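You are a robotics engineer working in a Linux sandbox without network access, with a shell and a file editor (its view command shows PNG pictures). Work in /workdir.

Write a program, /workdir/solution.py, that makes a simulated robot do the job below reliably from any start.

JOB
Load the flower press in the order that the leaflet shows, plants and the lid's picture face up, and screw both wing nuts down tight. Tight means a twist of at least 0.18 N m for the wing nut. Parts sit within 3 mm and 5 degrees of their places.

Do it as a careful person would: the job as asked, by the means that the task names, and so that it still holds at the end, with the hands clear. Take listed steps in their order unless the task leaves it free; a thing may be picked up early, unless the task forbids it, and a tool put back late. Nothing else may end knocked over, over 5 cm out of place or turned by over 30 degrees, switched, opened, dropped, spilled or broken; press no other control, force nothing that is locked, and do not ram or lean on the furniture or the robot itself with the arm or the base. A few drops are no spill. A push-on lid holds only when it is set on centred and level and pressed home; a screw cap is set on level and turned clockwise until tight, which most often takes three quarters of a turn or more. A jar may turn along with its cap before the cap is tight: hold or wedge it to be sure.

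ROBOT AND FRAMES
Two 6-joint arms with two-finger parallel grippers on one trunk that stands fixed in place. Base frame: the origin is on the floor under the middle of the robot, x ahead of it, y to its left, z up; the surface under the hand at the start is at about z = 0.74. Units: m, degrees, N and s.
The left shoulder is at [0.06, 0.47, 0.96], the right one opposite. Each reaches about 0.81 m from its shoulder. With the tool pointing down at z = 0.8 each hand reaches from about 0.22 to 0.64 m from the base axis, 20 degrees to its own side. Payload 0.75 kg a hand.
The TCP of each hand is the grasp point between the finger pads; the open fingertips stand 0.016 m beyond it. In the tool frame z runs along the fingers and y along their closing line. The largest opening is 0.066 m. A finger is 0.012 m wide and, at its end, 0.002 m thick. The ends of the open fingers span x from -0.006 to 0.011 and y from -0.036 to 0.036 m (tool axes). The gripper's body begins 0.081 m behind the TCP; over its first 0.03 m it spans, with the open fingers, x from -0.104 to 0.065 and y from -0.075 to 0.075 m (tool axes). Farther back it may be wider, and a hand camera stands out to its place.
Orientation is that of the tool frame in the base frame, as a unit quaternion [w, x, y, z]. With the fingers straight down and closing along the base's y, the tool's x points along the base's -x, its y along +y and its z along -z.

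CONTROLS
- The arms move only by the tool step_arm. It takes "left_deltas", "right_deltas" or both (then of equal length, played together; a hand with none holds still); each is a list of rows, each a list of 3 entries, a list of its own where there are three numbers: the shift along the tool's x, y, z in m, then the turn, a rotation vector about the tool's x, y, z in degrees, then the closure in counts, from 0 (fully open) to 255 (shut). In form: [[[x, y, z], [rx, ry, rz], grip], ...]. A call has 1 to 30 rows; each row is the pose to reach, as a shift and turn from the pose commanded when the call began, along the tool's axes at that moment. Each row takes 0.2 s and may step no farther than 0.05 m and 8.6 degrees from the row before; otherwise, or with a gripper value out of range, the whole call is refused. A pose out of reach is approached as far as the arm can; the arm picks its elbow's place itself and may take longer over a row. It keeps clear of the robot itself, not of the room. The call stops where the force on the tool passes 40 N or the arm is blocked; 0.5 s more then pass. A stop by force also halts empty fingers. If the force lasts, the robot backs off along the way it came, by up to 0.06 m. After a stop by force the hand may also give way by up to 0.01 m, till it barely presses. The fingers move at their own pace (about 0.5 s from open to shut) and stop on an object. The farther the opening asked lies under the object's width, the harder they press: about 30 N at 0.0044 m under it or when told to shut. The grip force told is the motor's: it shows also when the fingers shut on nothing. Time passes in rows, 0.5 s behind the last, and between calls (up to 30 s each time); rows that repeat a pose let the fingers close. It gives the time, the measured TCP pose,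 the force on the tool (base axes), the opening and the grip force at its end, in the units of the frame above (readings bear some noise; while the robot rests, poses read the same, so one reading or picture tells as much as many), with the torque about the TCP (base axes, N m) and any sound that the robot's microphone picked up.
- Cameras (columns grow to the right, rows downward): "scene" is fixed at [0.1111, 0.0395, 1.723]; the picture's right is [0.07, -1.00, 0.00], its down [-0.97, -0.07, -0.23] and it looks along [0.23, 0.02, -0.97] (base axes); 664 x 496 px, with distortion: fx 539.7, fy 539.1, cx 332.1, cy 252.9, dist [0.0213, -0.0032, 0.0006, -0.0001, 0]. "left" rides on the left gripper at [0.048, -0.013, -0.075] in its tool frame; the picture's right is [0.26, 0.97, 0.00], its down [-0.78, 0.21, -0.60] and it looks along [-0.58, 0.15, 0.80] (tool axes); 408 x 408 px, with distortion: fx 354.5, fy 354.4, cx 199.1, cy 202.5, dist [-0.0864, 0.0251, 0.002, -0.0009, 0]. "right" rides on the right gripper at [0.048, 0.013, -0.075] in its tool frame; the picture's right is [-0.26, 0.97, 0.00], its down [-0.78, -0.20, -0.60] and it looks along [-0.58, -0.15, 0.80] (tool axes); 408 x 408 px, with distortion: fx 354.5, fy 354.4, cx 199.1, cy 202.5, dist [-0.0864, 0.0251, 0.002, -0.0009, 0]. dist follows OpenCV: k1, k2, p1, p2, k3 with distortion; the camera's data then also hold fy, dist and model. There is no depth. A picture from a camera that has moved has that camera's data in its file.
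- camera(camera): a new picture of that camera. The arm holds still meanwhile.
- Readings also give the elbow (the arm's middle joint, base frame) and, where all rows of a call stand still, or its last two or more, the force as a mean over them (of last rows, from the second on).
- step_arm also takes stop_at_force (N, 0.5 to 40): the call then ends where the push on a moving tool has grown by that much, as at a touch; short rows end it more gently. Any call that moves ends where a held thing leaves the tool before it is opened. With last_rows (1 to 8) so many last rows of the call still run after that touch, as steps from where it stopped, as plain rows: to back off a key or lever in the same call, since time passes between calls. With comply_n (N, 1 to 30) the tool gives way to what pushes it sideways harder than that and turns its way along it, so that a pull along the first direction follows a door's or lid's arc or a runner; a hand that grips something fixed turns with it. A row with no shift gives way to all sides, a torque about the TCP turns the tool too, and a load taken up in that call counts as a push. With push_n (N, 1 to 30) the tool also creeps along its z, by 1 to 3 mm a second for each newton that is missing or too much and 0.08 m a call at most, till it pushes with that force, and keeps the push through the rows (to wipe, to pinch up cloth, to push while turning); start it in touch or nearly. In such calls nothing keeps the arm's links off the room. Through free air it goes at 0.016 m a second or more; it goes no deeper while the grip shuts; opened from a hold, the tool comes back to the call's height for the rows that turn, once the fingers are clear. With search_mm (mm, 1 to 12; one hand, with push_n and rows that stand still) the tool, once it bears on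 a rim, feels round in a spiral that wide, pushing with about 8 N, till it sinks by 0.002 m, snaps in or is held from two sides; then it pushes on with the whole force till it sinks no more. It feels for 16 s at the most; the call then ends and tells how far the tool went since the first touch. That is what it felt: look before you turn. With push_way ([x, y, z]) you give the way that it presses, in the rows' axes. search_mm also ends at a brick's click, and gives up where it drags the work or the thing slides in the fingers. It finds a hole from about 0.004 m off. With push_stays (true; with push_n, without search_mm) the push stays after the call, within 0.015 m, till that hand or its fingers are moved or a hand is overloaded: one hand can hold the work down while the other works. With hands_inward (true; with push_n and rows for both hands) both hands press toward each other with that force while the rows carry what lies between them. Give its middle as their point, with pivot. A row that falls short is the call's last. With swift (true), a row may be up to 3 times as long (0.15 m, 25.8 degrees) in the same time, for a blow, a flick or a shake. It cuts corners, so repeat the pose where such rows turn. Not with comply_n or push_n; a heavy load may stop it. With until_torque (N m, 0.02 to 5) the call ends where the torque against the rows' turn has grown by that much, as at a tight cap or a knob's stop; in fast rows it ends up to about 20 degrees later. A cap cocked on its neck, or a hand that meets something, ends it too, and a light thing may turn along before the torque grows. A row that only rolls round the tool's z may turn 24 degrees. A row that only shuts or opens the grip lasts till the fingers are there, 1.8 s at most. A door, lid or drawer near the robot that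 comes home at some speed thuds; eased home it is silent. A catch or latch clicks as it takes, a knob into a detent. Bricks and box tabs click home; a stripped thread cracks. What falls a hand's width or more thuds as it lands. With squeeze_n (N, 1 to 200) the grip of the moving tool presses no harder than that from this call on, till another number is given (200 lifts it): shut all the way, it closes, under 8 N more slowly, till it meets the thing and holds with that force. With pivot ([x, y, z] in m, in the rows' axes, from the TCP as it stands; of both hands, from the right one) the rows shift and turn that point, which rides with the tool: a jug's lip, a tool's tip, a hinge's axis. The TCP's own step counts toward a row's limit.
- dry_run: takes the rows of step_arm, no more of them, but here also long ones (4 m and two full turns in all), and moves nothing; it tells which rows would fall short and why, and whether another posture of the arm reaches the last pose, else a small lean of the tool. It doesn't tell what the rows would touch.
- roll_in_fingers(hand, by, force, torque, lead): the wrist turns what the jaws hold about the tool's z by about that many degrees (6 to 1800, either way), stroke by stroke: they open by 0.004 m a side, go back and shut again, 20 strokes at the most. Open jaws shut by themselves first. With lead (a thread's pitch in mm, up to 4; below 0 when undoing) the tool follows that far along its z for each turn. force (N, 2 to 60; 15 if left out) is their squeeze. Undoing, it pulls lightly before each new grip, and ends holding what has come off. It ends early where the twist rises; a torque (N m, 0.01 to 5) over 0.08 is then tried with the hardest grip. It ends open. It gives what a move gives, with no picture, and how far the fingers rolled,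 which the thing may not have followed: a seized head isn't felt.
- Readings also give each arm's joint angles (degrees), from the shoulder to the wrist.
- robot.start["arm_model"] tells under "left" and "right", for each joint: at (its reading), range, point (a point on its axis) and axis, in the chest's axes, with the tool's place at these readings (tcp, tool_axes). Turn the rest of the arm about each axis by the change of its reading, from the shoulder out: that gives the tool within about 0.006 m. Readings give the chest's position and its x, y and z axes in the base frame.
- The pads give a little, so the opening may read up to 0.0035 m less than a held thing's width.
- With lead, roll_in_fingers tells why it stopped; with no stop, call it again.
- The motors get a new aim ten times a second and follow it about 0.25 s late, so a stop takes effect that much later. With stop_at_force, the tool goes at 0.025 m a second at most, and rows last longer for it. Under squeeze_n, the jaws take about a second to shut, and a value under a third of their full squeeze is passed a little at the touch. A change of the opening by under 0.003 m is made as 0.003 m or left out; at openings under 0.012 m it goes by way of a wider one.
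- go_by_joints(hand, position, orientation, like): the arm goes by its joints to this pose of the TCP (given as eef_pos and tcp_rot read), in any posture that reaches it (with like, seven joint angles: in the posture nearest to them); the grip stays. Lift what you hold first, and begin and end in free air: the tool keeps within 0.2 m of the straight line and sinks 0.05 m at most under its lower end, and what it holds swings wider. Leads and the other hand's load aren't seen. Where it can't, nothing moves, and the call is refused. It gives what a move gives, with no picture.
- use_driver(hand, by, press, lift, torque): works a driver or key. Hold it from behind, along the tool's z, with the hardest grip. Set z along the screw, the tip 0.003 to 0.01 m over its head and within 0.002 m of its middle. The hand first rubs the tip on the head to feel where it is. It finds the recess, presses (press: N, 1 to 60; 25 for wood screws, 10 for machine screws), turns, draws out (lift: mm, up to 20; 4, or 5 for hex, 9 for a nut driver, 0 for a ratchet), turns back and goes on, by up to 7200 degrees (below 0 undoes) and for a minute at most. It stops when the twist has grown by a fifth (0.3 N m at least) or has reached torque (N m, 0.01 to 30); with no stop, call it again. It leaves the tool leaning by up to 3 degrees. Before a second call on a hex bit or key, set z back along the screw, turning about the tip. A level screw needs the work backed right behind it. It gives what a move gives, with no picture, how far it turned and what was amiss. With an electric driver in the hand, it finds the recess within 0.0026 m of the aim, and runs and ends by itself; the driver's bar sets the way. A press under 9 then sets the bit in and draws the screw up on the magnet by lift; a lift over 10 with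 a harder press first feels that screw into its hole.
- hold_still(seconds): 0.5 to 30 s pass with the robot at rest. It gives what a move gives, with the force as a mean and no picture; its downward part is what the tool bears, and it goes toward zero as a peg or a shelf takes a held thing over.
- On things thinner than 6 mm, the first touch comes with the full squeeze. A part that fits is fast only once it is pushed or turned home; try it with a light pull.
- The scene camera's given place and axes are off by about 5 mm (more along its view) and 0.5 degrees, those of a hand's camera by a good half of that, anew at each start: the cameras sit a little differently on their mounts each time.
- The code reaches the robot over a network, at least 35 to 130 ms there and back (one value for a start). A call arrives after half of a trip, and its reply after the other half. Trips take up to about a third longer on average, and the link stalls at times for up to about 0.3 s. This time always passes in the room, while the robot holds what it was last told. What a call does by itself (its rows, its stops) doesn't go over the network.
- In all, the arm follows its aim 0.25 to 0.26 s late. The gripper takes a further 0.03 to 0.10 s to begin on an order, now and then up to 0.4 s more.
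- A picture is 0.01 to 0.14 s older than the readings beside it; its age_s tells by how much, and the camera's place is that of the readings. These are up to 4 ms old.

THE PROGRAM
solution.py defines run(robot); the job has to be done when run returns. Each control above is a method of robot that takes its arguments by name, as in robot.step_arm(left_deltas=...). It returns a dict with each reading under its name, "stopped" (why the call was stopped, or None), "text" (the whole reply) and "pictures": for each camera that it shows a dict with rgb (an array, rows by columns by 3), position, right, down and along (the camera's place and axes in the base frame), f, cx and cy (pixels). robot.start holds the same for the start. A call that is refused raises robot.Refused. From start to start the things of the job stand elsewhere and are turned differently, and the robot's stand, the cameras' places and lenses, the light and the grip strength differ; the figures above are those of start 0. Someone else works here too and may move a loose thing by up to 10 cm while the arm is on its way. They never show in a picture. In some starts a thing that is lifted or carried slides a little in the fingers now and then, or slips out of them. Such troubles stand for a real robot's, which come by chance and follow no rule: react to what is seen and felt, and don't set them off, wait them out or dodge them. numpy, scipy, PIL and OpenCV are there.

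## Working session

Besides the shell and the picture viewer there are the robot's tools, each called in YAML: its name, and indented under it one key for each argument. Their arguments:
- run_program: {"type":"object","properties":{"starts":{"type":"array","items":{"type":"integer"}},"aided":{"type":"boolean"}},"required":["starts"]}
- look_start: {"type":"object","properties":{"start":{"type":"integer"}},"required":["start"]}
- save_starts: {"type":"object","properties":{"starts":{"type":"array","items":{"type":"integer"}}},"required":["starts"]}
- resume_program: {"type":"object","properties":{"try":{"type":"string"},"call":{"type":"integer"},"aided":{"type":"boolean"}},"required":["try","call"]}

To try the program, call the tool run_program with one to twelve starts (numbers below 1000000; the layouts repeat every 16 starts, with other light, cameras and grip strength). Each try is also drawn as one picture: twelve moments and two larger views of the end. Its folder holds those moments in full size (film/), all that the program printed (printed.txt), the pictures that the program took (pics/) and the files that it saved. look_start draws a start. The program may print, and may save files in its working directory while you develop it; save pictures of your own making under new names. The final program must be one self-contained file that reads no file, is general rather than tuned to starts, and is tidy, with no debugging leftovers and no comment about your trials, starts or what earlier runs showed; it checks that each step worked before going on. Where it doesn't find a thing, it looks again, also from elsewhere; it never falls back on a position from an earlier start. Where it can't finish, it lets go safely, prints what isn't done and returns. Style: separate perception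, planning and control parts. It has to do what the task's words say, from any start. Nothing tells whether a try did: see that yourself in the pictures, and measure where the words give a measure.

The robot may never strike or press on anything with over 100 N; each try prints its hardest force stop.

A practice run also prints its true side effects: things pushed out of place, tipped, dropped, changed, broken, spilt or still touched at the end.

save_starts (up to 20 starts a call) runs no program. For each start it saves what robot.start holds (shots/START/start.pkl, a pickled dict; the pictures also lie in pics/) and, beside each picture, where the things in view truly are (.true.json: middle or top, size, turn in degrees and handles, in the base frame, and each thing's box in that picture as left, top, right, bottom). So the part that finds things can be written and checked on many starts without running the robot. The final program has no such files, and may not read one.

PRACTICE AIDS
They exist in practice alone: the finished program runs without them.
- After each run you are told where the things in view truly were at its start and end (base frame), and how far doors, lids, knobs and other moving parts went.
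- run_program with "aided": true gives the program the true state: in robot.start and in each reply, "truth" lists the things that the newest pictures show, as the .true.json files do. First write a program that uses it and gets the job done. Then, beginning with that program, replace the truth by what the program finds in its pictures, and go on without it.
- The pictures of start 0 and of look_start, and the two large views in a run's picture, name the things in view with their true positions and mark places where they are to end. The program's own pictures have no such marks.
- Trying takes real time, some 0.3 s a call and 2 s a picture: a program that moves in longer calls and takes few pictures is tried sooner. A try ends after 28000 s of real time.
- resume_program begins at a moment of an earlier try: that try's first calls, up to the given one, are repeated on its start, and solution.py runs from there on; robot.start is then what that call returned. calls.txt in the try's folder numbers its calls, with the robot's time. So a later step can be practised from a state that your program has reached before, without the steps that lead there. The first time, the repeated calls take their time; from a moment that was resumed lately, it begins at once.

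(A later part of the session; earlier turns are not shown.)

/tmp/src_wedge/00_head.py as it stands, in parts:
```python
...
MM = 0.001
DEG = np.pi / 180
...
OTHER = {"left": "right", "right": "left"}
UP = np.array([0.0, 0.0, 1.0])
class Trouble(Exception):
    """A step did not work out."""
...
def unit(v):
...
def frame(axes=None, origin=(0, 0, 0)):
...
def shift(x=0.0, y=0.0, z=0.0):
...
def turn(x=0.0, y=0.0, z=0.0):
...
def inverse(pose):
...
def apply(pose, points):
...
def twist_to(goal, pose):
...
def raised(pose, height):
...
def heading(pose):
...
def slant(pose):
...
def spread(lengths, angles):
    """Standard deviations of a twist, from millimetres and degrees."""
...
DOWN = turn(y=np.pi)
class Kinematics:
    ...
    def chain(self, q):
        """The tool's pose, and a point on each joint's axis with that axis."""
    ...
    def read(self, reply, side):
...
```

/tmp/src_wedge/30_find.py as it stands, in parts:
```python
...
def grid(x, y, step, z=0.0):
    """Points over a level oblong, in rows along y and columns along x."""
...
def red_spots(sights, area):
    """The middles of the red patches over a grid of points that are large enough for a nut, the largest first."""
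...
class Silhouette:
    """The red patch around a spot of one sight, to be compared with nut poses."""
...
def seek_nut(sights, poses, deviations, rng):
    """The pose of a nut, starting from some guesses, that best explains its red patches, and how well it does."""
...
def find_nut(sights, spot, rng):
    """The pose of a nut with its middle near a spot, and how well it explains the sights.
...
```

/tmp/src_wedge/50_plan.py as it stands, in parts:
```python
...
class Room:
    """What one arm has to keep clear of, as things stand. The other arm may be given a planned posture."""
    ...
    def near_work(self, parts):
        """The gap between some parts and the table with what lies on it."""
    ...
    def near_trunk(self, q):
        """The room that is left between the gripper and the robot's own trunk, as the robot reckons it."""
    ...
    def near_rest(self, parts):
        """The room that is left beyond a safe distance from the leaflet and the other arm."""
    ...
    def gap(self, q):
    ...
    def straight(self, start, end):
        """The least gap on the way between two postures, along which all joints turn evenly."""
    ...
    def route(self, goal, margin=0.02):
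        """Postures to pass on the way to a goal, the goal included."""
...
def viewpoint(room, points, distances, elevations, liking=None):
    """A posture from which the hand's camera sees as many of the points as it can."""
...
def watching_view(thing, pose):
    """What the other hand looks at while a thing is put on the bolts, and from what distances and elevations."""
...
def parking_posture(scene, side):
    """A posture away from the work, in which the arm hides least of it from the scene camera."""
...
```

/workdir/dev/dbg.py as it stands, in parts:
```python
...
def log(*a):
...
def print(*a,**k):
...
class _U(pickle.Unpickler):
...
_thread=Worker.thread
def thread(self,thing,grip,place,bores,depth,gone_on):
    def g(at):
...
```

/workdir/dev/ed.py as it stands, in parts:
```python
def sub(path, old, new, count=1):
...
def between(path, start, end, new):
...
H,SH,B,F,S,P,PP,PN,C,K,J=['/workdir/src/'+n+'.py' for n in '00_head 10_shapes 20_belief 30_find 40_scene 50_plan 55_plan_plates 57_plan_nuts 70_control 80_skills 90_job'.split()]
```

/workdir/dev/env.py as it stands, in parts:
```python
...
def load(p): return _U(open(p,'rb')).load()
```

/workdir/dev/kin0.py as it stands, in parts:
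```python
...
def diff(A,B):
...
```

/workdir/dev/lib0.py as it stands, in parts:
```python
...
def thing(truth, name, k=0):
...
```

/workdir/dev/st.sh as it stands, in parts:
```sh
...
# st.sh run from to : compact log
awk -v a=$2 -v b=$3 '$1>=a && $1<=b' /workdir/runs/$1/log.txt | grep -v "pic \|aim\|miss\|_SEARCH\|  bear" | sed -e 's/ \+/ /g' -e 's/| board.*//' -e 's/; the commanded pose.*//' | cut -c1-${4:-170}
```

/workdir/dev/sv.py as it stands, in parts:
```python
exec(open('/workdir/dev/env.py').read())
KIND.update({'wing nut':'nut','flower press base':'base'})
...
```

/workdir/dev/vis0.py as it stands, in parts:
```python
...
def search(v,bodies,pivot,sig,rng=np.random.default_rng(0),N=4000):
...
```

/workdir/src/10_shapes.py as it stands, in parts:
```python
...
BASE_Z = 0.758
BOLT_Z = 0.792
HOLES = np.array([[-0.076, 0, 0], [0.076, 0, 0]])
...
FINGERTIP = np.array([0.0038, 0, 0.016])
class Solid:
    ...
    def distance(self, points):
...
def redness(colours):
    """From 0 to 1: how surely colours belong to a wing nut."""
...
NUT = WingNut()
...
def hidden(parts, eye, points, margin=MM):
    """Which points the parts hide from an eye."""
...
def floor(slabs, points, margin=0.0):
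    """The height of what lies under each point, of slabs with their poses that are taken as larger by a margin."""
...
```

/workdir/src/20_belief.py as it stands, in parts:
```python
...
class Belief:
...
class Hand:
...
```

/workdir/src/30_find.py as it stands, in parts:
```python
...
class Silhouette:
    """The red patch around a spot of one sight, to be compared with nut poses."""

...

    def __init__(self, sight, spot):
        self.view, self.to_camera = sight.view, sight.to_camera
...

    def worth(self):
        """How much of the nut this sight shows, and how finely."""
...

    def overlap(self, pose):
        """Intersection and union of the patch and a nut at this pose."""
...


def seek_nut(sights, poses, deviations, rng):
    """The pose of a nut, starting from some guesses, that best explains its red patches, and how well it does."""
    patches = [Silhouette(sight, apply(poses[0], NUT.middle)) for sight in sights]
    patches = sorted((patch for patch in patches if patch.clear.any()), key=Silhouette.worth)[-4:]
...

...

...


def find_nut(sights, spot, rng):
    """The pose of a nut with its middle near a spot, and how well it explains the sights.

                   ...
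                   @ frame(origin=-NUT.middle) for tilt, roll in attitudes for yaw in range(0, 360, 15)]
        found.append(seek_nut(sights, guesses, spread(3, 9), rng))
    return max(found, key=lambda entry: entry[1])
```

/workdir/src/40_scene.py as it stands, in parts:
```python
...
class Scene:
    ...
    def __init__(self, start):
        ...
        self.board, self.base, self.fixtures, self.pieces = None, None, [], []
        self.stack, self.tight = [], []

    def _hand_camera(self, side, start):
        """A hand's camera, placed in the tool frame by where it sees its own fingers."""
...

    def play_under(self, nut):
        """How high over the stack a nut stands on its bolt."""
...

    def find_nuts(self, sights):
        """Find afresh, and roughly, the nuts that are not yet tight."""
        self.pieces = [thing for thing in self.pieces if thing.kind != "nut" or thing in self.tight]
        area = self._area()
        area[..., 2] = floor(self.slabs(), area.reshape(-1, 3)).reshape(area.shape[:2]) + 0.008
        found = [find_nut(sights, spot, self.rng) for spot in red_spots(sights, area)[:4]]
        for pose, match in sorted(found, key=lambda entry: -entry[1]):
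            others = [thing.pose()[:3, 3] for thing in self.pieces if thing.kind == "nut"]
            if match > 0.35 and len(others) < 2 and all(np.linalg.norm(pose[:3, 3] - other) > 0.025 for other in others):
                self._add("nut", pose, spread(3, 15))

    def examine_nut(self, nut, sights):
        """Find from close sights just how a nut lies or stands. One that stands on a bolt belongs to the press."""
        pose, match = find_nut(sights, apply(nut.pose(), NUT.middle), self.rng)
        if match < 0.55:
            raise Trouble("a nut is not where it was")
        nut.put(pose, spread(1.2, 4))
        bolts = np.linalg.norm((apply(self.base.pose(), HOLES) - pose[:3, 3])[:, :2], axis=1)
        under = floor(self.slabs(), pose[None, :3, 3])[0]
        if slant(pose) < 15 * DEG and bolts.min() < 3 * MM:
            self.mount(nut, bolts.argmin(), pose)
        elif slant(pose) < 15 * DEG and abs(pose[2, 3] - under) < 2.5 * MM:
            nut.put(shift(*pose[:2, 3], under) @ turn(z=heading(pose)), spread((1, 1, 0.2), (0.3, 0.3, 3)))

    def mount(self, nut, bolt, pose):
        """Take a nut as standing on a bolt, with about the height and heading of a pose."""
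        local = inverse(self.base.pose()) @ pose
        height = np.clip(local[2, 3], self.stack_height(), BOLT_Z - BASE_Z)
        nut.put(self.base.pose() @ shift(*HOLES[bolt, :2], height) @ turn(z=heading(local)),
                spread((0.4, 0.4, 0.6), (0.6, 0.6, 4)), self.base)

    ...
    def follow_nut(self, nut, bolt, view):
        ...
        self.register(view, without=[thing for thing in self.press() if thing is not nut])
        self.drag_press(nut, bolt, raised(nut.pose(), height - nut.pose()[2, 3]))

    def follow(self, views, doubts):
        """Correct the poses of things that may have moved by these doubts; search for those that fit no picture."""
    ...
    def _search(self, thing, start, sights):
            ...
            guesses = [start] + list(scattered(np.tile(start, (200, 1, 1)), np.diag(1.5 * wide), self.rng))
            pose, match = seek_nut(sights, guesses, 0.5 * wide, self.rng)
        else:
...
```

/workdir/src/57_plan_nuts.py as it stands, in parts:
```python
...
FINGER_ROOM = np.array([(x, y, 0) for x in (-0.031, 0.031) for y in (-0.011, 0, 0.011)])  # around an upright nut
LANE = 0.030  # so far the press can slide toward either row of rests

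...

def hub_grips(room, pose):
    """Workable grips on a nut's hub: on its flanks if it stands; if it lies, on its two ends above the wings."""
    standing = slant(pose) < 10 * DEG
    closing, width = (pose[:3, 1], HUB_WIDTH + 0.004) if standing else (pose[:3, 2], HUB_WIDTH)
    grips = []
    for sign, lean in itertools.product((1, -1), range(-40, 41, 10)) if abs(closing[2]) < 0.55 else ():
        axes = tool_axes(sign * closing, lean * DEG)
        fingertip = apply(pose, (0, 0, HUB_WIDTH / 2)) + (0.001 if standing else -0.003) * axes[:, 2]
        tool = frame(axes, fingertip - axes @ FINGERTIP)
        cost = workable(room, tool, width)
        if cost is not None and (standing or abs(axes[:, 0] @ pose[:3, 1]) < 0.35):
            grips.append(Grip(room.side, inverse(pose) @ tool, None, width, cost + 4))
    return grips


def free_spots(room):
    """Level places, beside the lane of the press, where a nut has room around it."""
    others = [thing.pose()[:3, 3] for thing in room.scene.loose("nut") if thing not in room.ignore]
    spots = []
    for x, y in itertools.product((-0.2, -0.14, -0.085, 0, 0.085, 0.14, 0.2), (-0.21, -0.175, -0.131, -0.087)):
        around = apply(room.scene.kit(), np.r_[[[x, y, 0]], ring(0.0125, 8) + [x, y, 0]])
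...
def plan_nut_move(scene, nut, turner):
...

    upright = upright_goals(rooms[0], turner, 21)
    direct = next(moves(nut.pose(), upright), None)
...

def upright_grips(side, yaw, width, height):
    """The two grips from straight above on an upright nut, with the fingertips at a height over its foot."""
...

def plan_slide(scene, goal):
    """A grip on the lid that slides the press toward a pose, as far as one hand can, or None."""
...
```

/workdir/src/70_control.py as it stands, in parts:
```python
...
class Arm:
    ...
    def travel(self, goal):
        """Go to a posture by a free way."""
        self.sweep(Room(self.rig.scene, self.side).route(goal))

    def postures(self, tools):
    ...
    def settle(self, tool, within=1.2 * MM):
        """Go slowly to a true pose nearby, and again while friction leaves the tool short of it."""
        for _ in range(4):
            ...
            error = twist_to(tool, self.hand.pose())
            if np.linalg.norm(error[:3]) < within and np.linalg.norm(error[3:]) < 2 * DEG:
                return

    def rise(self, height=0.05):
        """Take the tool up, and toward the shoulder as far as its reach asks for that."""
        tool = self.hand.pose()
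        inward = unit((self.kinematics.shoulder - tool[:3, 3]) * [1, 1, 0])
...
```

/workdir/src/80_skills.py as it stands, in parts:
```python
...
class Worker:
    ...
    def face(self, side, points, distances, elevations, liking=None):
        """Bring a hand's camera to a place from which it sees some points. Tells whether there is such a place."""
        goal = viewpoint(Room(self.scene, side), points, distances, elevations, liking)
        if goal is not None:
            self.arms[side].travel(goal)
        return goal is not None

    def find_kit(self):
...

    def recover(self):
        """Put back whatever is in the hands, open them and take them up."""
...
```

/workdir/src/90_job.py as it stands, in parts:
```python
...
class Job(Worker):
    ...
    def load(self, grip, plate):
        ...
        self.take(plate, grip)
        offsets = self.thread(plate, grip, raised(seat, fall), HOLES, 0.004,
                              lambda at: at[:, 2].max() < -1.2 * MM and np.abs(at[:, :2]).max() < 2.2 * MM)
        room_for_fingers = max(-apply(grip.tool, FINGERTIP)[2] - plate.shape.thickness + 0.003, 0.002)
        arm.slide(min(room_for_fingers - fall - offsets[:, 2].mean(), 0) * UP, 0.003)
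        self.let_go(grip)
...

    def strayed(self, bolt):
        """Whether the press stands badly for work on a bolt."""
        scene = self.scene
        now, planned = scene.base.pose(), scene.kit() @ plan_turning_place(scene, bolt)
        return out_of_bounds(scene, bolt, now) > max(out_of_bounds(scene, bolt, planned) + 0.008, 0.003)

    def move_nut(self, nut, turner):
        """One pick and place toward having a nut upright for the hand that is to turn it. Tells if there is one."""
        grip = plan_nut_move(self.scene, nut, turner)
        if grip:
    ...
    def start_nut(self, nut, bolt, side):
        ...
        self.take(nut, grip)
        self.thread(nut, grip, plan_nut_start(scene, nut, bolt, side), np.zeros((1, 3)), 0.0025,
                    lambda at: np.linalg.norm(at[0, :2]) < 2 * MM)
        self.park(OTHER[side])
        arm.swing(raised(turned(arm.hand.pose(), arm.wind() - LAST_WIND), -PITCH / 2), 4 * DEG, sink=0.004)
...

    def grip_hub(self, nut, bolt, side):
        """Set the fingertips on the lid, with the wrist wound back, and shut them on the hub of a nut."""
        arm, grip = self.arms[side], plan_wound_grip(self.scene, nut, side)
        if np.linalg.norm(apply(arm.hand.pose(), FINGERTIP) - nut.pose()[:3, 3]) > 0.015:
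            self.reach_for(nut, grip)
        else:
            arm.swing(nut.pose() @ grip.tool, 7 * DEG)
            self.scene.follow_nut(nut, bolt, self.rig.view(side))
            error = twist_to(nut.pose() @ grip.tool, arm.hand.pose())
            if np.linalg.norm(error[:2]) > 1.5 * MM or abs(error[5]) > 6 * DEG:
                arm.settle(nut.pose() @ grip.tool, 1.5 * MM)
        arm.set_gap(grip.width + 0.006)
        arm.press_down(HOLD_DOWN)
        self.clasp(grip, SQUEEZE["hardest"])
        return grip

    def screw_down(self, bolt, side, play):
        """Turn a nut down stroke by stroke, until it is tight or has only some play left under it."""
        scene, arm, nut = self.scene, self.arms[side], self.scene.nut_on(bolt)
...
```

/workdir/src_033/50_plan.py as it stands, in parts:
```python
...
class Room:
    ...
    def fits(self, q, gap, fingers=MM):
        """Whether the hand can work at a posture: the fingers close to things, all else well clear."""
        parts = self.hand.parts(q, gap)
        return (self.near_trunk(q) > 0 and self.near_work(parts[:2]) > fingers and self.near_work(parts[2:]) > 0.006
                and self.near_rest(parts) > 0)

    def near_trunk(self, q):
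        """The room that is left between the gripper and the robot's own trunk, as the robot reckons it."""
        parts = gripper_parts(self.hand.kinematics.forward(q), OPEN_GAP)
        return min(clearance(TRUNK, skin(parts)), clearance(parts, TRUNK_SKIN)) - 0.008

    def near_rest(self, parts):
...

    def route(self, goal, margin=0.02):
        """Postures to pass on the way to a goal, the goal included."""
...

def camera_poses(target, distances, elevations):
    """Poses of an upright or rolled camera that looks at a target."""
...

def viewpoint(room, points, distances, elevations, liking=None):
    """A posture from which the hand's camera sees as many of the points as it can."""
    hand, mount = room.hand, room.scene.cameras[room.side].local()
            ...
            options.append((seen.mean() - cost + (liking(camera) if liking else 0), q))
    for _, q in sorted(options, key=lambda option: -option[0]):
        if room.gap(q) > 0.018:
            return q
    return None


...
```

```bash
cd /workdir; awk '$1>=745 && $1<=790' runs/047_start104/log.txt | grep -v "pic " | sed -e 's/ \+/ /g' -e 's/| board.*//' | cut -c1-130 | head -30; cat > /tmp/a.py <<'E'
import re,numpy as np,collections
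D=collections.defaultdict(list)
for s in (97,101,102,103,104,108,110):
    prev=None;bolt=None;k=0
    for l in open(f'runs/047_start{s}/log.txt'):
        if 'SCREW_DOWN' in l: prev=None;bolt=l.split()[3];tight=False
        if 'STROKE' in l: k=0
        if 'TIGHTEN' in l: tight=True
        m=re.search(r'base \[ *(\d+) +(-?\d+) +\d+\] y(\S+)',l)
        if not m or bolt is None: continue
        p=np.array([float(x) for x in m.groups()]);a=np.radians(p[2]);sg=-1 if bolt=='0' else 1
        p=np.r_[p[:2]+sg*76*np.array([np.cos(a),np.sin(a)]),p[2]]
        kind='bear' if ' bear' in l else 'twist'
        if tight: kind='T'
        elif kind=='twist': k+=1;kind='twist%d'%min(k,5)
        if prev: D[bolt,(prev[0] if prev[0][0]!='t' else 'twist')+'>'+kind].append(p-prev[1])
        prev=(kind,p)
for k in sorted(D): print(k,len(D[k]),np.mean(D[k],0).round(2),np.std(D[k],0).round(1))
E
python3 /tmp/a.py
```

```text
 745 1760 SCREW_DOWN 1 left 0.0016
 748 1769 _SEARCH nut@[472 71 789] t0 [471.8 70.8 789.2] 
 748 1769 -> True
 754 1777 bear 12 z786.4 [3.3, -2.3, 0.3] base [477 150 769] y-93 | nut0 z797 rel 353 | nut1 z801 rel 48 
 755 1778 bear 12 z785.9 [1.3, -2.3, 4.5] base [477 150 769] y-93 | nut0 z797 rel 353 | nut1 z801 rel 48 
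 756 1780 bear 12 z786.1 [2.0, -2.3, 7.0] base [477 150 769] y-93 | nut0 z797 rel 353 | nut1 z801 rel 48 
 757 1781 bear 12 z786.0 [0.2, -1.4, 8.8] base [477 150 769] y-93 | nut0 z797 rel 353 | nut1 z801 rel 48 
 758 1782 STROKE 
 758 1782 twist -0.07 wind 156 gap 13.9 z785.9 [0.3, -0.7, 7.6] base [476 150 769] y-94 | nut0 z797 rel 353 | nut1 z801 rel 46 
 759 1791 twist 0.17 wind 92 gap 13.9 z785.6 [0.4, -1.5, 9.1] base [473 153 769] y-95 | nut0 z797 rel 353 | nut1 z801 rel 343 
 760 1795 twist 0.17 wind 27 gap 13.8 z785.5 [0.4, -2.0, 10.4] base [470 157 769] y-96 | nut0 z797 rel 352 | nut1 z800 rel 279 
 761 1800 twist 0.22 wind -38 gap 13.8 z785.3 [-0.9, -1.8, 15.6] base [470 158 769] y-97 | nut0 z797 rel 353 | nut1 z800 rel 214 
 762 1804 twist 0.19 wind -90 gap 13.8 z785.1 [-4.5, 0.7, 12.6] base [488 158 769] y-105 | nut0 z797 rel 353 | nut1 z800 rel 170 
 762 1804 -> False
 768 1814 _SEARCH nut@[462 77 788] t0 [462.2 77.3 788.5] 
 768 1814 -> True
 773 1821 bear 12 z785.7 [1.2, -0.7, 7.1] base [488 158 769] y-104 | nut0 z797 rel 352 | nut1 z800 rel 170 
 774 1822 bear 12 z785.6 [-0.5, 0.3, 6.9] base [488 158 769] y-104 | nut0 z797 rel 352 | nut1 z800 rel 170 
 775 1824 bear 12 z785.5 [-1.1, -0.4, 10.4] base [488 158 769] y-104 | nut0 z797 rel 352 | nut1 z800 rel 170 
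 776 1825 STROKE 
 776 1825 twist 0.00 wind 86 gap 13.8 z785.5 [-0.6, -0.5, 11.5] base [487 159 769] y-105 | nut0 z797 rel 353 | nut1 z800 rel 170 
 777 1832 twist 0.19 wind 22 gap 13.8 z785.3 [1.1, -2.3, 10.0] base [487 160 769] y-105 | nut0 z797 rel 352 | nut1 z800 rel 106 
 778 1836 twist 0.12 wind -43 gap 13.8 z785.3 [-2.8, 0.6, 11.7] base [487 160 769] y-105 | nut0 z797 rel 352 | nut1 z800 rel 41 
 779 1840 twist 0.19 wind -90 gap 13.8 z784.9 [-3.3, 0.0, 12.2] base [487 160 769] y-105 | nut0 z797 rel 352 | nut1 z800 rel 354 
 779 1840 -> False
 785 1851 _SEARCH nut@[464 84 788] t0 [464.1 83.5 788. ] 
 785 1851 -> True
 789 1856 bear 12 z785.6 [-0.9, 1.8, 5.1] base [489 159 769] y-105 | nut0 z797 rel 353 | nut1 z800 rel 354 
 790 1858 bear 12 z785.3 [-1.6, 1.7, 7.3] base [489 159 769] y-105 | nut0 z797 rel 353 | nut1 z800 rel 354 
('0', 'T>T') 54 [ 0.01  0.03 -0.2 ] [0.5 0.2 0.4]
('0', 'bear>bear') 189 [-0.24  0.07  0.07] [0.6 0.3 0.3]
('0', 'bear>twist1') 78 [-2.21  1.03  0.69] [1.4 0.8 0.6]
('0', 'twist>T') 8 [-0.98  0.8  -0.88] [1.  0.6 1.3]
('0', 'twist>bear') 63 [ 0.23 -0.03 -0.02] [1.4 0.9 0.5]
('0', 'twist>twist2') 70 [-1.28  0.9  -0.27] [0.9 0.8 0.7]
('0', 'twist>twist3') 70 [-0.12  0.36 -0.21] [1.2 0.6 0.4]
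('0', 'twist>twist4') 70 [ 0.43  0.16 -0.13] [0.7 0.4 0.3]
('0', 'twist>twist5') 7 [ 0.85  0.13 -0.43] [1.  0.3 0.5]
('1', 'T>T') 75 [-0.01  0.08 -0.17] [0.5 0.3 0.4]
('1', 'bear>bear') 165 [-0.03  0.05 -0.02] [0.3 0.3 0.1]
('1', 'bear>twist1') 82 [-1.3   1.01 -0.16] [1.2 1.1 0.6]
('1', 'twist>T') 10 [-0.11  0.95 -0.8 ] [0.6 1.6 0.7]
('1', 'twist>bear') 65 [ 0.51 -0.56  0.11] [1.4 1.4 0.5]
('1', 'twist>twist2') 72 [-0.88  0.77 -0.29] [1.2 0.8 0.5]
('1', 'twist>twist3') 72 [-0.28  0.44 -0.18] [1.1 0.9 0.4]
('1', 'twist>twist4') 72 [ 0.44  0.13 -0.25] [0.9 0.4 0.6]
('1', 'twist>twist5') 7 [ 2.93  0.72 -3.  ] [2.7 1.3 3.6]
```

```bash
cd /workdir; grep -v "aim\|miss\|pic " runs/047_start96/log.txt | grep -m1 -B7 "!! the left arm fell" | sed -e 's/ \+/ /g' -e 's/| board.*//' | cut -c1-260; grep -m2 "^104[34] " runs/047_start96/moves.txt | cut -c1-400; sed -n 120,214p src/00_head.py
```

```text
1037 2247 STROKE 
1037 2247 twist 0.04 wind 89 gap 13.9 z786.0 [-0.3, -3.2, 10.5] base [293 130 769] y159 | nut1 z795 rel 216 | nut0 z797 rel 68 
1038 2254 twist 0.10 wind 25 gap 13.9 z785.9 [0.2, -4.1, 10.5] base [292 131 769] y159 | nut1 z795 rel 216 | nut0 z797 rel 4 
1039 2258 twist 0.11 wind -39 gap 13.9 z785.8 [0.2, -2.0, 14.4] base [292 131 769] y159 | nut1 z795 rel 216 | nut0 z796 rel 300 
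1040 2262 twist 0.09 wind -90 gap 13.9 z785.5 [-0.1, -2.9, 14.4] base [292 131 769] y159 | nut1 z795 rel 216 | nut0 z796 rel 249 
1040 2262 -> False
1044 2267 TEXT left hand out of reach, approached as far as the arm can: row 5 (row 5: the arm would meet the robot's body; short by 0.0 m and 5.0 degrees)
1044 2267 !! the left arm fell short of a pose
1043 l n3 q [ 62.6  18.3 119.3  -1.3  44.3 -90. ] cmd-q [-0.1 -1.7 -0.3 -0.  -0.7 -0.6] F [-0.9, -0.8, -1.2] gap 55.8 
1044 l n24 q [ 61.6  18.8 118.7  -1.2  44.7 -60.9] cmd-q [ -0.9  -1.9   0.7   0.5  -1.4 135.3] F [0.6, 2.0, 2.0] gap 55.8 left hand out of reach, approached as far as the arm can: row 5 (row 5: the arm would meet the robot's body; short by 0.0 m and 5.0 degrees)

class Kinematics:
    """One arm as its motors read it: waist, shoulder, elbow, forearm roll, wrist pitch, wrist roll."""

    JOINTS = [0, 1, 3, 4, 5, 6]

    def __init__(self, model, chest):
        self.zero = np.radians(model["at"])[self.JOINTS]
        self.limits = np.radians(model["range"])[self.JOINTS].T + np.outer([1, -1], [3, 1, 3, 3, 3, 3]) * DEG
        self.axes = unit(np.array(model["axis"])[self.JOINTS])
        self.points = np.array(model["point"])[self.JOINTS] + chest
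        self.tool = frame(squared_up(np.transpose(model["tool_axes"])), np.add(model["tcp"], chest))
        self.shoulder, elbow, wrist = self.points[[1, 2, 4]]
        self.upper, self.fore = np.linalg.norm(elbow - self.shoulder), np.linalg.norm(wrist - elbow)
        self.wrist_in_tool = apply(inverse(self.tool), wrist)
        self.big_zero = self.zero[:3] - self._big_joints(wrist)

    def chain(self, q):
        """The tool's pose, and a point on each joint's axis with that axis."""
        axes, origin = np.eye(3), np.zeros(3)
        points, directions = [], []
        for axis, point, angle in zip(self.axes, self.points, q - self.zero):
            points.append(axes @ point + origin)
            directions.append(axes @ axis)
            axes = axes @ rotation(axis * angle)
            origin = points[-1] - axes @ point
        return frame(axes, origin) @ self.tool, np.array(points), np.array(directions)

    def forward(self, q):
        return self.chain(q)[0]

    def jacobian(self, q):
        tool, points, axes = self.chain(q)
        return np.c_[np.cross(axes, tool[:3, 3] - points), axes].T

    def refined(self, q, tool):
        """Joint angles that agree both with rounded angles and with a rounded tool pose."""
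        weight = 1 / spread(0.05, 0.05)
        jacobian = self.jacobian(q) * weight[:, None]
        miss = twist_to(tool, self.forward(q)) * weight
        return q + np.linalg.solve(jacobian.T @ jacobian + np.eye(6) / (0.05 * DEG) ** 2, jacobian.T @ miss)

    def read(self, reply, side):
        w, x, y, z = reply[side + "_tcp_rot"]
        tool = frame(Rotation.from_quat([x, y, z, w]).as_matrix(), reply[side + "_eef_pos"])
        return self.refined(np.radians(reply[side + "_joint angles"])[self.JOINTS], tool)

    def load(self, q):
        """Rough torque of the arm's own weight on each joint, in N m."""
        tool, points, axes = self.chain(q)
        centres = np.array([(points[1] + points[2]) / 2, points[3], apply(tool, (-0.01, 0, -0.11))])
        weights = np.array([[0, 0, 0], [8, 7, 8], [0, 7, 8], [0, 0, 8], [0, 0, 8], [0, 0, 8]])
        levers = weights @ centres - weights.sum(1)[:, None] * points
        return axes[:, 1] * levers[:, 0] - axes[:, 0] * levers[:, 1]

    def stretch(self, tool):
        return np.linalg.norm(apply(tool, self.wrist_in_tool) - self.shoulder) / (self.upper + self.fore)

    def _big_joints(self, wrist):
        x, y, z = wrist - self.shoulder
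        cosine = (x * x + y * y + z * z - self.upper ** 2 - self.fore ** 2) / (2 * self.upper * self.fore)
        bend = np.arccos(np.clip(cosine, -1, 1))
        lean = np.arctan2(np.hypot(x, y), z) - np.arctan2(self.fore * np.sin(bend),
                                                          self.upper + self.fore * np.cos(bend))
        return np.array([self.axes[0, 2] * np.arctan2(y, x), lean, bend])

    def posture(self, tool):
        """Joint angles for a tool pose, elbow up and wrist bent down; limits are not looked at."""
        q = self.zero.copy()
        q[:3] = self.big_zero + self._big_joints(apply(tool, self.wrist_in_tool))
        rest = tool[:3, :3] @ self.tool[:3, :3].T
        for axis, angle in zip(self.axes[:3], q - self.zero):
            rest = rotation(-axis * angle) @ rest
        roll, pitch, spin = self.axes[3:]
        bend = angle_about(pitch, roll, spin)
        by_pitch = np.sign(bend) * np.arccos(np.clip(roll @ rest @ spin, -1, 1)) - bend
        by_roll = angle_about(roll, rotation(pitch * by_pitch) @ spin, rest @ spin)
        rest = rotation(-pitch * by_pitch) @ rotation(-roll * by_roll) @ rest
        q[3:] = wrapped(q[3:] + [by_roll, by_pitch, angle_about(spin, pitch, rest @ pitch)])
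        return q

    def wind(self, q):
        """How far the wrist is wound back for a clockwise turn of a tool that points down."""
        return -np.sign(self.axes[5] @ self.tool[:3, 2]) * q[5]

    def strain(self, q):
        """How awkward a posture is: a nearly straight arm is unsteady, and a wrist near its limits is short of room."""
        return (35 * DEG / (q[2] - self.big_zero[2])) ** 2 + (20 * DEG / q[4]) ** 2 + (q[5] / (150 * DEG)) ** 4

    def comfortable(self, q, margin=0.0):
        """Whether a posture keeps clear of the joints' limits, of full stretch and of a straight wrist."""
        room = margin * DEG * np.array([2, 1, 5, 5, 5, 8])
        inside = np.all(q > self.limits[0] + room) and np.all(q < self.limits[1] - room)
        bent = q[2] - self.big_zero[2] > 16 * DEG + room[2] and q[4] > 12 * DEG + room[4]
        return bool(inside and bent and abs(q[3]) < 125 * DEG - room[3])
```

```bash
cd /workdir; tail -qn1 runs/047_*/printed.txt; for d in runs/047_*; do echo $d $(stat -c %y $d/s00*.pkl | head -1 | cut -c12-19) $(stat -c %y $d/log.txt | cut -c12-19); done; python3 - <<'E'
import pstats
p=pstats.Stats('/workdir/runs/047_start101/prof.out');p.sort_stats('cumtime')
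rows=sorted(p.stats.items(),key=lambda kv:-kv[1][3])
for (f,l,n),(cc,nc,tt,ct,_) in rows[:42]:
    if n not in('f','step','<module>'): print('%-22s %6d %7.0f'%(n[:22],nc,ct),end=' | ')
E
```

```text
calls 733 robot s 1725 real s 1857 cpu 353
calls 1049 robot s 2225 real s 3710 cpu 235
calls 1418 robot s 3212 real s 4735 cpu 517
calls 957 robot s 2006 real s 3499 cpu 209
calls 1314 robot s 2984 real s 4341 cpu 403
calls 1058 robot s 2345 real s 3828 cpu 286
calls 584 robot s 1488 real s 1760 cpu 384
calls 932 robot s 2009 real s 3297 cpu 203
calls 683 robot s 1673 real s 1802 cpu 339
calls 1380 robot s 3091 real s 4369 cpu 432
calls 1239 robot s 2718 real s 4028 cpu 351
calls 637 robot s 1467 real s 1707 cpu 269
runs/047_start100 04:51:07 05:18:50
runs/047_start101 04:52:10 05:50:11
runs/047_start102 04:51:40 06:07:02
runs/047_start103 04:51:10 05:46:27
runs/047_start104 04:51:45 06:00:43
runs/047_start108 04:51:03 05:51:41
runs/047_start109 04:51:12 05:17:41
runs/047_start110 04:50:47 05:43:04
runs/047_start111 04:50:55 05:17:55
runs/047_start96 04:51:41 06:01:11
runs/047_start97 04:51:31 05:55:14
runs/047_start98 04:51:15 05:16:20
run                         1    3710 | work                        1    3704 | call                     1049    3038 | _answer                  1049    3033 | nap                     12933    3026 | <built-in method selec  12933    3026 | send                      803    2940 | send                      803    2937 | call                      803    2935 | call                      803    2935 | step_nuts                  14    2770 | play                      570    2614 | screw_down                  4    2099 | bear_on                   156    1577 | bear_on                   156    1577 | stroke                     23    1374 | run_down                   23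    1300 | follow                    314     777 | step_plates                 7     641 | grip_hub                   23     485 | load                        6     480 | thread                      8     459 | thread                      8     459 | travel                    100     423 | hold_over_bolts             9     403 | sweep                     100     368 | start_nut                   2     340 | survey                      3     332 | survey                      3     332 | set_gap                   149     329 | take                       13     279 | reg                       245     247 | press_down                 25     243 | __init__                  424     242 | move                      191     242 | reach_for                  16     240 | register                  245     238 | face                       47     214 | watch                      87     213 | 
```

```bash
cd /workdir; export OMP_NUM_THREADS=1; cat dev/ed.py; ls runs/047_start111/s02*.pkl runs/047_start104/s01*.pkl; grep -E "^24[3-5] " runs/047_start111/moves.txt | cut -c1-80;  grep -E "^1(29|30) " runs/047_start104/moves.txt | cut -c1-80; cat > /tmp/a.py <<'E'
exec(open('dev/env.py').read())
for run,p,kind in (('047_start111','s0228','card'),('047_start104','s0112','pansy')):
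  for f in sorted(glob.glob(f'runs/{run}/s0[012]*.pkl')):
    c=int(f[-8:-4])
    if not ((run[-3:]=='111' and 220<c<240) or (run[-3:]=='104' and 100<c<125)): continue
    sc,A,rest,c=load(f)
    pl=[(plan_load(sc,x),x) for x in sc.loose(kind)];g,x=min(((g,x) for g,x in pl if g),key=lambda e:e[0].cost)
    h=sc.hands['left'];goal=raised(g.goal,BOLT_Z-BASE_Z-sc.stack_height());h.q=h.posture(raised(goal@g.tool,.024));h.gap=.056;x.put(raised(goal,.024),spread(1,1),h)
    sc.hands['right'].q=parking_posture(sc,'right')
    room=Room(sc,'right');q=viewpoint(room,*watching_view(x,goal));print(f,'start',sc.hands['right'].q/DEG,room.gap(sc.hands['right'].q),'goal',q/DEG,sc.hands['right'].pose(q)[:3,3],room.gap(q))
    for s in np.linspace(0,1,11):
        qq=sc.hands['right'].q*(1-s)+q*s;P=sc.hands['right'].parts(qq);print('  %.3f %.3f %.3f'%(room.near_work(P),room.near_rest(P),room.near_trunk(qq)),end=';')
    t=time.time()
    try: print(len(room.route(q)))
    except Trouble as e: print(e)
    print(time.time()-t)
E
python3 /tmp/a.py
```

```text
def sub(path, old, new, count=1):
    s=open(path).read()
    assert s.count(old)>=1, (path, old[:60])
    assert count!=1 or s.count(old)==1, (path, old[:60], s.count(old))
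    open(path,'w').write(s.replace(old,new))
def between(path, start, end, new):
    s=open(path).read();a=s.index(start);b=s.index(end,a) if end else len(s)
    open(path,'w').write(s[:a]+new+s[b:])
H,SH,B,F,S,P,PP,PN,C,K,J=['/workdir/src/'+n+'.py' for n in '00_head 10_shapes 20_belief 30_find 40_scene 50_plan 55_plan_plates 57_plan_nuts 70_control 80_skills 90_job'.split()]
runs/047_start104/s0113.pkl
runs/047_start104/s0161.pkl
runs/047_start111/s0228.pkl
runs/047_start111/s0276.pkl
243 l n7 q [  8.3  60.7  39.2  15.4  78.4 -85.5] cmd-q [ 0.1 -2.7 -0.9  0.  -0.2
245 l n18 q [ 21.8  44.3  67.   15.6  62.6 -75.5] cmd-q [-0.2 -0.6 -1.3  0.3 -0.
130 l n17 q [ 33.3  41.9  70.5  15.5  58.5 -62. ] cmd-q [ 0.5 -0.6 -1.4  0.1 -0.
runs/047_start111/s0228.pkl start [ -0.   -38.04 134.41  -0.    83.66  -0.04] 0.021000084895082004 goal [ 68.74  57.79  62.3  -99.92  56.84 -37.16] [0.45 0.08 0.9 ] 0.03197777908370456
  0.169 0.481 0.021;  0.175 0.432 0.046;  0.183 0.367 0.079;  0.189 0.318 0.079;  0.180 0.325 0.121;  0.173 0.276 0.155;  0.166 0.205 0.146;  0.157 0.145 0.167;  0.132 0.085 0.136;  0.074 0.066 0.078;  0.034 0.052 0.032;1
0.11409711837768555
runs/047_start104/s0113.pkl start [ -0.01 -38.1  134.42   0.01  83.71  -0.07] 0.021000015281002614 goal [  88.42   43.02   78.69 -100.06   65.31 -113.39] [0.25 0.11 0.96] 0.04071092730727813
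  0.169 0.395 0.021;  0.174 0.328 0.030;  0.181 0.308 0.057;  0.188 0.283 0.087;  0.185 0.233 0.088;  0.178 0.166 0.096;  0.170 0.129 0.104;  0.139 0.083 0.121;  0.118 0.046 0.091;  0.101 0.065 0.066;  0.117 0.078 0.041;1
0.13042283058166504
```

```bash
cd /workdir; cp -r src /tmp/src_047; cat > /tmp/e.py <<'E'
exec(open('/workdir/dev/ed.py').read())
# routes and viewpoints
between(P,'    def route(self','def camera_poses','''    def route(self, goal):
        """Postures to pass on the way to a goal, the goal included. Where there is no wide way, a closer one will do."""
        start, kinematics = self.hand.q, self.hand.kinematics
        at_ends, direct = min(self.gap(start), self.gap(goal)), self.straight(start, goal)
        for attempt in range(60):
            margin, stops = min(0.020 - 0.0002 * attempt, at_ends - MM), []
            if direct > margin:
                return [goal]
            for q in (start, goal):
                tool = self.hand.pose(q)
                inward = unit((kinematics.shoulder - tool[:3, 3]) * [1, 1, 0])
                size = 0.05 + 0.004 * attempt
                away = size * (UP * self.scene.rng.uniform(0.4, 1) + inward * self.scene.rng.uniform(0.1, 1))
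                stops.append(self.hand.posture(frame(origin=away + self.scene.rng.normal(0, size / 5, 3)) @ tool))
            if all(q is not None for q in stops):
                way = [start] + stops + [goal]
                if all(self.straight(a, b) > margin for a, b in zip(way, way[1:])):
                    return way[1:]
        return None


''')
sub(P,'''def viewpoint(room, points, distances, elevations, liking=None):
    """A posture from which the hand's camera sees as many of the points as it can."""''','''def way_to_view(room, points, distances, elevations, liking=None):
    """The route to a posture from which the hand's camera sees as many of the points as it can, or None."""''')
sub(P,'''    for _, q in sorted(options, key=lambda option: -option[0]):
        if room.gap(q) > 0.018:
            return q
    return None
''','''    roomy = (q for _, q in sorted(options, key=lambda option: -option[0]) if room.gap(q) > 0.018)
    return next(filter(None, map(room.route, itertools.islice(roomy, 8))), None)
''')
sub(K,'''        goal = viewpoint(Room(self.scene, side), points, distances, elevations, liking)
        if goal is not None:
            self.arms[side].travel(goal)
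        return goal is not None
''','''        way = way_to_view(Room(self.scene, side), points, distances, elevations, liking)
        if way:
            self.arms[side].sweep(way)
        return bool(way)
''')
sub(C,'''        self.sweep(Room(self.rig.scene, self.side).route(goal))
''','''        way = Room(self.rig.scene, self.side).route(goal)
        if not way:
            raise Trouble("there is no free way for the %s arm" % self.side)
        self.sweep(way)
''')
# fingers must not come down on something
sub(P,'''        parts = self.hand.parts(q, gap)
        return (self.near_trunk(q) > 0 and self.near_work(parts[:2]) > fingers and self.near_work(parts[2:]) > 0.006
                and self.near_rest(parts) > 0)
''','''        parts = self.hand.parts(q, gap)
        return (self.near_trunk(q) > 0 and self.near_work(parts[:2]) > fingers and self.near_work(parts[2:]) > 0.006
                and self.over_floor(parts[:2]) > fingers and self.near_rest(parts) > 0)

    def over_floor(self, parts):
        """How high some parts stand over the slabs that lie under them."""
        corners = np.vstack([apply(pose, solid.corners) for solid, pose in parts])
        return (corners[:, 2] - floor(self.slabs, corners)).min()
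''')
sub(C,'''        """Go slowly to a true pose nearby, and again while friction leaves the tool short of it."""''','''        """Go slowly to a true pose nearby, and again while friction, and no touch, leaves the tool short of it."""''')
sub(C,'''            if np.linalg.norm(error[:3]) < within and np.linalg.norm(error[3:]) < 2 * DEG:
                return
''','''            if np.linalg.norm(error[:3]) < within and np.linalg.norm(error[3:]) < 2 * DEG:
                return
            if self.push() > 14:
                self.bias = np.zeros(6)
                return self.play([self.slack()])
''')
# neighbouring nuts
between(F,'    def __init__(self, sight, spot):','    def worth','''    def __init__(self, sight, spot, others):
        self.view, self.to_camera = sight.view, sight.to_camera
        self.step = self.view.focal[0] * 0.080 / max(apply(self.to_camera, spot)[2], 0.05) / self.SIZE
        self.corner = self.view.project(spot) - self.step * (self.SIZE - 1) / 2
        pixels = self.corner + self.step * grid((0, self.SIZE - 1), (0, self.SIZE - 1), 1)[..., :2]
        behind = hidden(sight.screens, inverse(self.to_camera)[:3, 3], self.view.on_level(pixels, spot[2]))
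        self.clear = (self.view.shows(pixels) & ~behind.reshape(pixels.shape[:2])) * 1.0
        for pose in others:
            if np.linalg.norm(pose[:3, 3] - spot) < 0.09:
                self.clear *= 1 - cv2.dilate(self.mask(pose), np.ones((5, 5), np.uint8))
        self.red = redness(self.view.sample(pixels)) * self.clear

''')
sub(F,'''    """The red patch around a spot of one sight, to be compared with nut poses."""''','''    """The red patch around a spot of one sight, less that of other nuts, to be compared with nut poses."""''')
between(F,'    def overlap(self, pose):','def seek_nut','''    def mask(self, pose):
        mask = np.zeros(self.clear.shape, np.uint8)
        for solid in NUT.solids:
            corners = (self.view.pixels(apply(self.to_camera @ pose, solid.corners)) - self.corner) / self.step
            cv2.fillConvexPoly(mask, cv2.convexHull((corners * 16).astype(np.int32)), 1, shift=4)
        return mask

    def overlap(self, pose):
        """Intersection and union of the patch and a nut at this pose."""
        mask = self.mask(pose)
        common = (mask * self.red).sum()
        return common, (mask * self.clear).sum() + self.red.sum() - common


''')
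sub(F,'def seek_nut(sights, poses, deviations, rng):','def seek_nut(sights, poses, deviations, others, rng):')
sub(F,'Silhouette(sight, apply(poses[0], NUT.middle)) for','Silhouette(sight, apply(poses[0], NUT.middle), others) for')
sub(F,'def find_nut(sights, spot, rng):','def find_nut(sights, spot, others, rng):')
sub(F,'seek_nut(sights, guesses, spread(3, 9), rng)','seek_nut(sights, guesses, spread(3, 9), others, rng)')
sub(S,'seek_nut(sights, guesses, 0.5 * wide, self.rng)','seek_nut(sights, guesses, 0.5 * wide, self.nut_poses(thing), self.rng)')
sub(S,'''    def play_under(self, nut):''','''    def nut_poses(self, without=None):
        return [thing.pose() for thing in self.pieces if thing.kind == "nut" and thing is not without]

    def play_under(self, nut):''')
between(S,'    def find_nuts(self','    def mount(self','''    def find_nuts(self, sights):
        """Find afresh, and roughly, the nuts that are not yet tight. Two that lie close together are told apart by turns."""
        self.pieces = [thing for thing in self.pieces if thing.kind != "nut" or thing in self.tight]
        area, nuts = self._area(), []
        area[..., 2] = floor(self.slabs(), area.reshape(-1, 3)).reshape(area.shape[:2]) + 0.008
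        spots = red_spots(sights, area)[:4]
        while len(self.nut_poses()) < 2 and spots:
            found = [find_nut(sights, spot, self.nut_poses(), self.rng) for spot in spots]
            pose, match = max(found, key=lambda entry: entry[1])
            if match < 0.3:
                break
            nuts.append(self._add("nut", pose, spread(3, 15)))
            spots = [spot for spot in spots if np.linalg.norm(spot - apply(pose, NUT.middle)) > 0.012]
        for nut in nuts * 2 if np.linalg.norm(np.diff(self.nut_poses(), axis=0)[..., :3, 3]) < 0.06 else ():
            nut.put(find_nut(sights, apply(nut.pose(), NUT.middle), self.nut_poses(nut), self.rng)[0], spread(3, 15))

    def examine_nut(self, nut, sights):
        """Find from close sights just how a nut lies or stands. One that stands on a bolt belongs to the press."""
        pose, match = find_nut(sights, apply(nut.pose(), NUT.middle), self.nut_poses(nut), self.rng)
        if match < 0.55:
            raise Trouble("a nut is not where it was")
        nut.put(pose, spread(1.2, 4))
        distances = np.linalg.norm((apply(self.base.pose(), HOLES) - pose[:3, 3])[:, :2], axis=1)
        bolt, under = distances.argmin(), floor(self.slabs(), pose[None, :3, 3])[0]
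        if (slant(pose) < 15 * DEG and distances[bolt] < 0.007) or (bolt in self.threaded and distances[bolt] < 0.015):
            self.mount(nut, bolt, pose)
        elif slant(pose) < 15 * DEG and abs(pose[2, 3] - under) < 2.5 * MM:
            nut.put(shift(*pose[:2, 3], under) @ turn(z=heading(pose)), spread((1, 1, 0.2), (0.3, 0.3, 3)))

''')
sub(S,'''        self.stack, self.tight = [], []
''','''        self.stack, self.tight = [], []
        self.threaded = set()  # the bolts on which a nut has been seen to run
''')
sub(S,'''        self.drag_press(nut, bolt, raised(nut.pose(), height - nut.pose()[2, 3]))
''','''        self.drag_press(nut, bolt, raised(nut.pose(), height - nut.pose()[2, 3]))
        self.threaded.add(bolt)
''')
# threading
between(K,'    def thread(self','    def recover','''    def offsets(self, thing, place, bores):
        """Where the bores of a held thing stand, in the base's frame, from where they stand with it at a place."""
        return apply(inverse(self.scene.base.pose()) @ thing.pose(), bores) - apply(place, bores)

    def lower_onto_bolts(self, thing, grip, place, bores, depth):
        """Lower the bores of a held thing by a depth over the bolts' tips.

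        It may catch on them, so after a mishap it is let go there, and not carried off.
        """
        arm = self.arms[grip.side]
        self.hold_over_bolts(thing, grip, place, bores)
        self.origins.pop(grip.side)
        arm.slide(-(depth + self.offsets(thing, place, bores)[:, 2].mean()) * arm.way_down()[0], 0.003)

    def thread(self, plate, grip, place):
        """Lower a held plate, again and again until it is seen to have gone onto the bolts. Tells how far it has."""
        arm, origin = self.arms[grip.side], self.origins[grip.side]
        for x, y in TRIALS:
            self.lower_onto_bolts(plate, grip, shift(x, y) @ place, HOLES, 0.004)
            self.watch([grip.side, OTHER[grip.side]], {plate: SLIP, self.scene.base: 0.4 * NUDGE})
            offsets = self.offsets(plate, place, HOLES)
            if offsets[:, 2].max() < -1.2 * MM and np.abs(offsets[:, :2]).max() < 2.2 * MM:
                return -offsets[:, 2].mean()
            arm.play([frame(origin=0.008 * arm.way_down()[0]) @ raised(arm.command, rise) for rise in (0, 0.012)])
            self.origins[grip.side] = origin
        raise Trouble("the %s does not go onto the bolts" % plate.kind)

''')
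sub(J,'''        offsets = self.thread(plate, grip, raised(seat, fall), HOLES, 0.004,
                              lambda at: at[:, 2].max() < -1.2 * MM and np.abs(at[:, :2]).max() < 2.2 * MM)
''','''        depth = self.thread(plate, grip, raised(seat, fall))
''')
sub(J,'room_for_fingers - fall - offsets[:, 2].mean(), 0)','room_for_fingers - fall + depth, 0)')
sub(J,'''        self.thread(nut, grip, plan_nut_start(scene, nut, bolt, side), np.zeros((1, 3)), 0.0025,
                    lambda at: np.linalg.norm(at[0, :2]) < 2 * MM)
''','''        self.lower_onto_bolts(nut, grip, plan_nut_start(scene, nut, bolt, side), np.zeros((1, 3)), 0.002)
''')
# drift
between(J,'    def strayed(self','    def move_nut','''    def strayed(self, bolt):
        """Whether the press stands badly for work on a bolt: out of reach, askew, or close to the rests."""
        scene = self.scene
        now, planned = scene.base.pose(), scene.kit() @ plan_turning_place(scene, bolt)
        on_board = inverse(scene.kit()) @ now
        return (out_of_bounds(scene, bolt, now) > max(out_of_bounds(scene, bolt, planned) + 0.008, 0.003)
                or abs(heading(on_board)) > 12 * DEG or abs(on_board[1, 3]) > LANE + 0.008)

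''')
between(J,'    def grip_hub(self','    def screw_down','''    def grip_hub(self, nut, bolt, side):
        """Set the fingertips on the lid, with the wrist wound back, and shut them on the hub of a nut."""
        scene, arm, grip = self.scene, self.arms[side], plan_wound_grip(self.scene, nut, side)
        if np.linalg.norm(apply(arm.hand.pose(), FINGERTIP) - nut.pose()[:3, 3]) > 0.015:
            self.reach_for(nut, grip)
        else:
            lead = plan_lead(scene, bolt, side)
            arm.swing(lead @ nut.pose() @ grip.tool, 7 * DEG)
            scene.follow_nut(nut, bolt, self.rig.view(side))
            error = twist_to(lead @ nut.pose() @ grip.tool, arm.hand.pose())
            if np.linalg.norm(error[:2]) > 1.5 * MM or abs(error[5]) > 6 * DEG:
                arm.settle(lead @ nut.pose() @ grip.tool, 1.5 * MM)
        arm.set_gap(grip.width + 0.006)
        arm.press_down(HOLD_DOWN)
        self.clasp(grip, SQUEEZE["hardest"])
        return grip

''')
sub(PN,'''def plan_slide(scene, goal):''','''def plan_lead(scene, bolt, side):
    """The shift by which the grip on a bolt's nut is aimed beyond it, so that the press keeps its turning place.

    Under its push the hand creeps toward the shoulder, and the press goes where the fingers shut.
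    """
    hand, spot = scene.hands[side], apply(scene.base.pose(), HOLES[bolt])
    crept = hand.distance(apply(scene.kit() @ plan_turning_place(scene, bolt), HOLES[bolt])) - hand.distance(spot)
    outward = unit((spot - hand.kinematics.shoulder) * [1, 1, 0])
    return frame(origin=np.clip(0.002 + 0.3 * crept, 0, 0.0035) * outward)


def plan_slide(scene, goal):''')
# hub grips with a lean, and two moves in place of an awkward one
between(PN,'def hub_grips','def free_spots','''def hub_grips(room, pose):
    """Workable grips on a nut's hub: on its flanks if it stands; if it lies, on its two ends above the wings.

    A fingertip that leans there is moved aside, so that its lower corner comes between the wings.
    """
    standing = slant(pose) < 10 * DEG
    closing, width = (pose[:3, 1], HUB_WIDTH + 0.004) if standing else (pose[:3, 2], HUB_WIDTH)
    grips = []
    for sign, lean in itertools.product((1, -1), range(-40, 41, 5)) if abs(closing[2]) < 0.55 else ():
        axes = tool_axes(sign * closing, lean * DEG)
        askew = 0 if standing else axes[:, 0] @ pose[:3, 1] * np.sign(pose[2, 1])
        offset = (np.clip(0.006 * askew, -0.002, 0.002), 0, 0.001 if standing else -0.003)
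        tool = frame(axes, apply(pose, (0, 0, HUB_WIDTH / 2)) + axes @ (offset - FINGERTIP))
        cost = workable(room, tool, width)
        if cost is not None and abs(askew) < 0.65:
            grips.append(Grip(room.side, inverse(pose) @ tool, None, width, cost + 4 + 3 * abs(askew)))
    return grips


''')
between(PN,'    upright = upright_goals(rooms[0], turner, 21)','def upright_grips','''    def cost_to_stand(pose):
        return min((grip.cost for grip in itertools.islice(moves(pose, upright), 1)), default=np.inf)

    upright = upright_goals(rooms[0], turner, 21)
    direct = next(moves(nut.pose(), upright), None)
    if direct and direct.cost < TWO_MOVES:
        return direct
    layings = list(itertools.islice(moves(nut.pose(), lying_goals(rooms[0], turner)), 30))
    for grip in layings:
        spot = np.r_[apply(grip.goal, NUT.middle)[:2], apply(grip.goal, NUT.corners)[:, 2].min()]
        at_rest = [resting_on(spot, frame(grip.goal[:3, :3]) @ turn(x=6 * DEG) @ turn(z=roll * DEG)) for roll in (11, -11)]
        if all(grip.cost + cost_to_stand(pose) < (direct.cost if direct else np.inf) for pose in at_rest):
            return grip
    return direct or next(itertools.chain(moves(nut.pose(), upright_goals(rooms[0], turner, 28)), layings), None)


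''')
sub(PN,'''LANE = 0.030''','''TWO_MOVES = 9.0  # the cost of standing a nut up from which on it may be cheaper to lay it elsewhere first
LANE = 0.030''')
E
python3 /tmp/e.py; grep -n "def floor" -A14 src/*.py | cut -d- -f3- | head -20; export OMP_NUM_THREADS=1; cat > /tmp/a.py <<'E'
exec(open('dev/env.py').read())
def sh(g,n): return 'NONE' if g is None else '%s w%d c%.1f pick %d place %d rest %d %s'%(g.side[0],g.width*1000,g.cost,slant(n.pose()@g.tool@DOWN)/DEG,slant(g.goal@g.tool@DOWN)/DEG,slant(g.goal)/DEG,(g.goal[:3,3]*1000).round())
for f,i in (('111/s0448',-1),('104/s0408',None),('110/s0271',None),('100/s0535',None)):
    sc,A,rest,c=load('runs/047_start%s.pkl'%f);sc.threaded=set()
    for n in sc.loose('nut'):
        if slant(n.pose())>.5:
            t=time.time();print(f,(n.pose()[:3,3]*1000).round(),'t%d'%(slant(n.pose())/DEG),sh(plan_nut_move(sc,n,'left'),n),'%.0fs'%(time.time()-t))
sc,A,rest,c=load(sorted(glob.glob('runs/047_start109/s037*.pkl'))[0])
for p in sc.loose('card'):
    for g in (plan_load(sc,p),plan_put_aside(sc,p)): print(g and (g.side,g.cost,apply(g.tool,FINGERTIP)/MM,slant(g.tool@DOWN)/DEG,g.goal[:3,3]))
E
python3 /tmp/a.py
```

```text
src/10_shapes.py:276:def floor(slabs, points, margin=0.0):
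    """The height of what lies under each point, of slabs with their poses that are taken as larger by a margin."""
    heights = np.full(len(points), TABLE_Z)
    for shape, pose in slabs:
        local = apply(inverse(pose), points)
        over = np.all(np.abs(local[:, :2]) < np.array([shape.length, shape.width]) / 2 + margin, 1)
        heights = np.where(over, np.maximum(heights, points[:, 2] - local[:, 2] / pose[2, 2]), heights)
    return heights


def skin(parts):
    """Points spread over the parts."""
    return np.vstack([apply(pose, solid.skin) for solid, pose in parts])


111/s0448 [593. -52. 748.] t86 r w12 c7.4 pick 25 place 24 rest 89 [364.  50. 754.] 10s
104/s0408 [461. 252. 758.] t116 l w40 c1.2 pick 12 place 14 rest 89 [369. 101. 754.] 12s
104/s0408 [ 515. -137.  748.] t93 r w40 c5.2 pick 30 place 49 rest 13 [291. 109. 748.] 2s
110/s0271 [350. -31. 758.] t118 l w40 c1.2 pick 12 place 16 rest 89 [337.  60. 754.] 11s
110/s0271 [458. 441. 759.] t136 l w40 c1.8 pick 26 place 23 rest 89 [337.  60. 754.] 8s
100/s0535 [436. 143. 754.] t98 l w40 c7.9 pick 24 place 53 rest 20 [426. 205. 749.] 2s
('left', np.float64(7.998340823799939), array([45.  ,  0.  , -2.99]), np.float64(8.000000000923434), array([0.51, 0.05, 0.77]))
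('left', np.float64(7.944898353951904), array([45. ,  0. , -3.8]), np.float64(0.00012930091110926093), array([0.42, 0.17, 0.76]))
```

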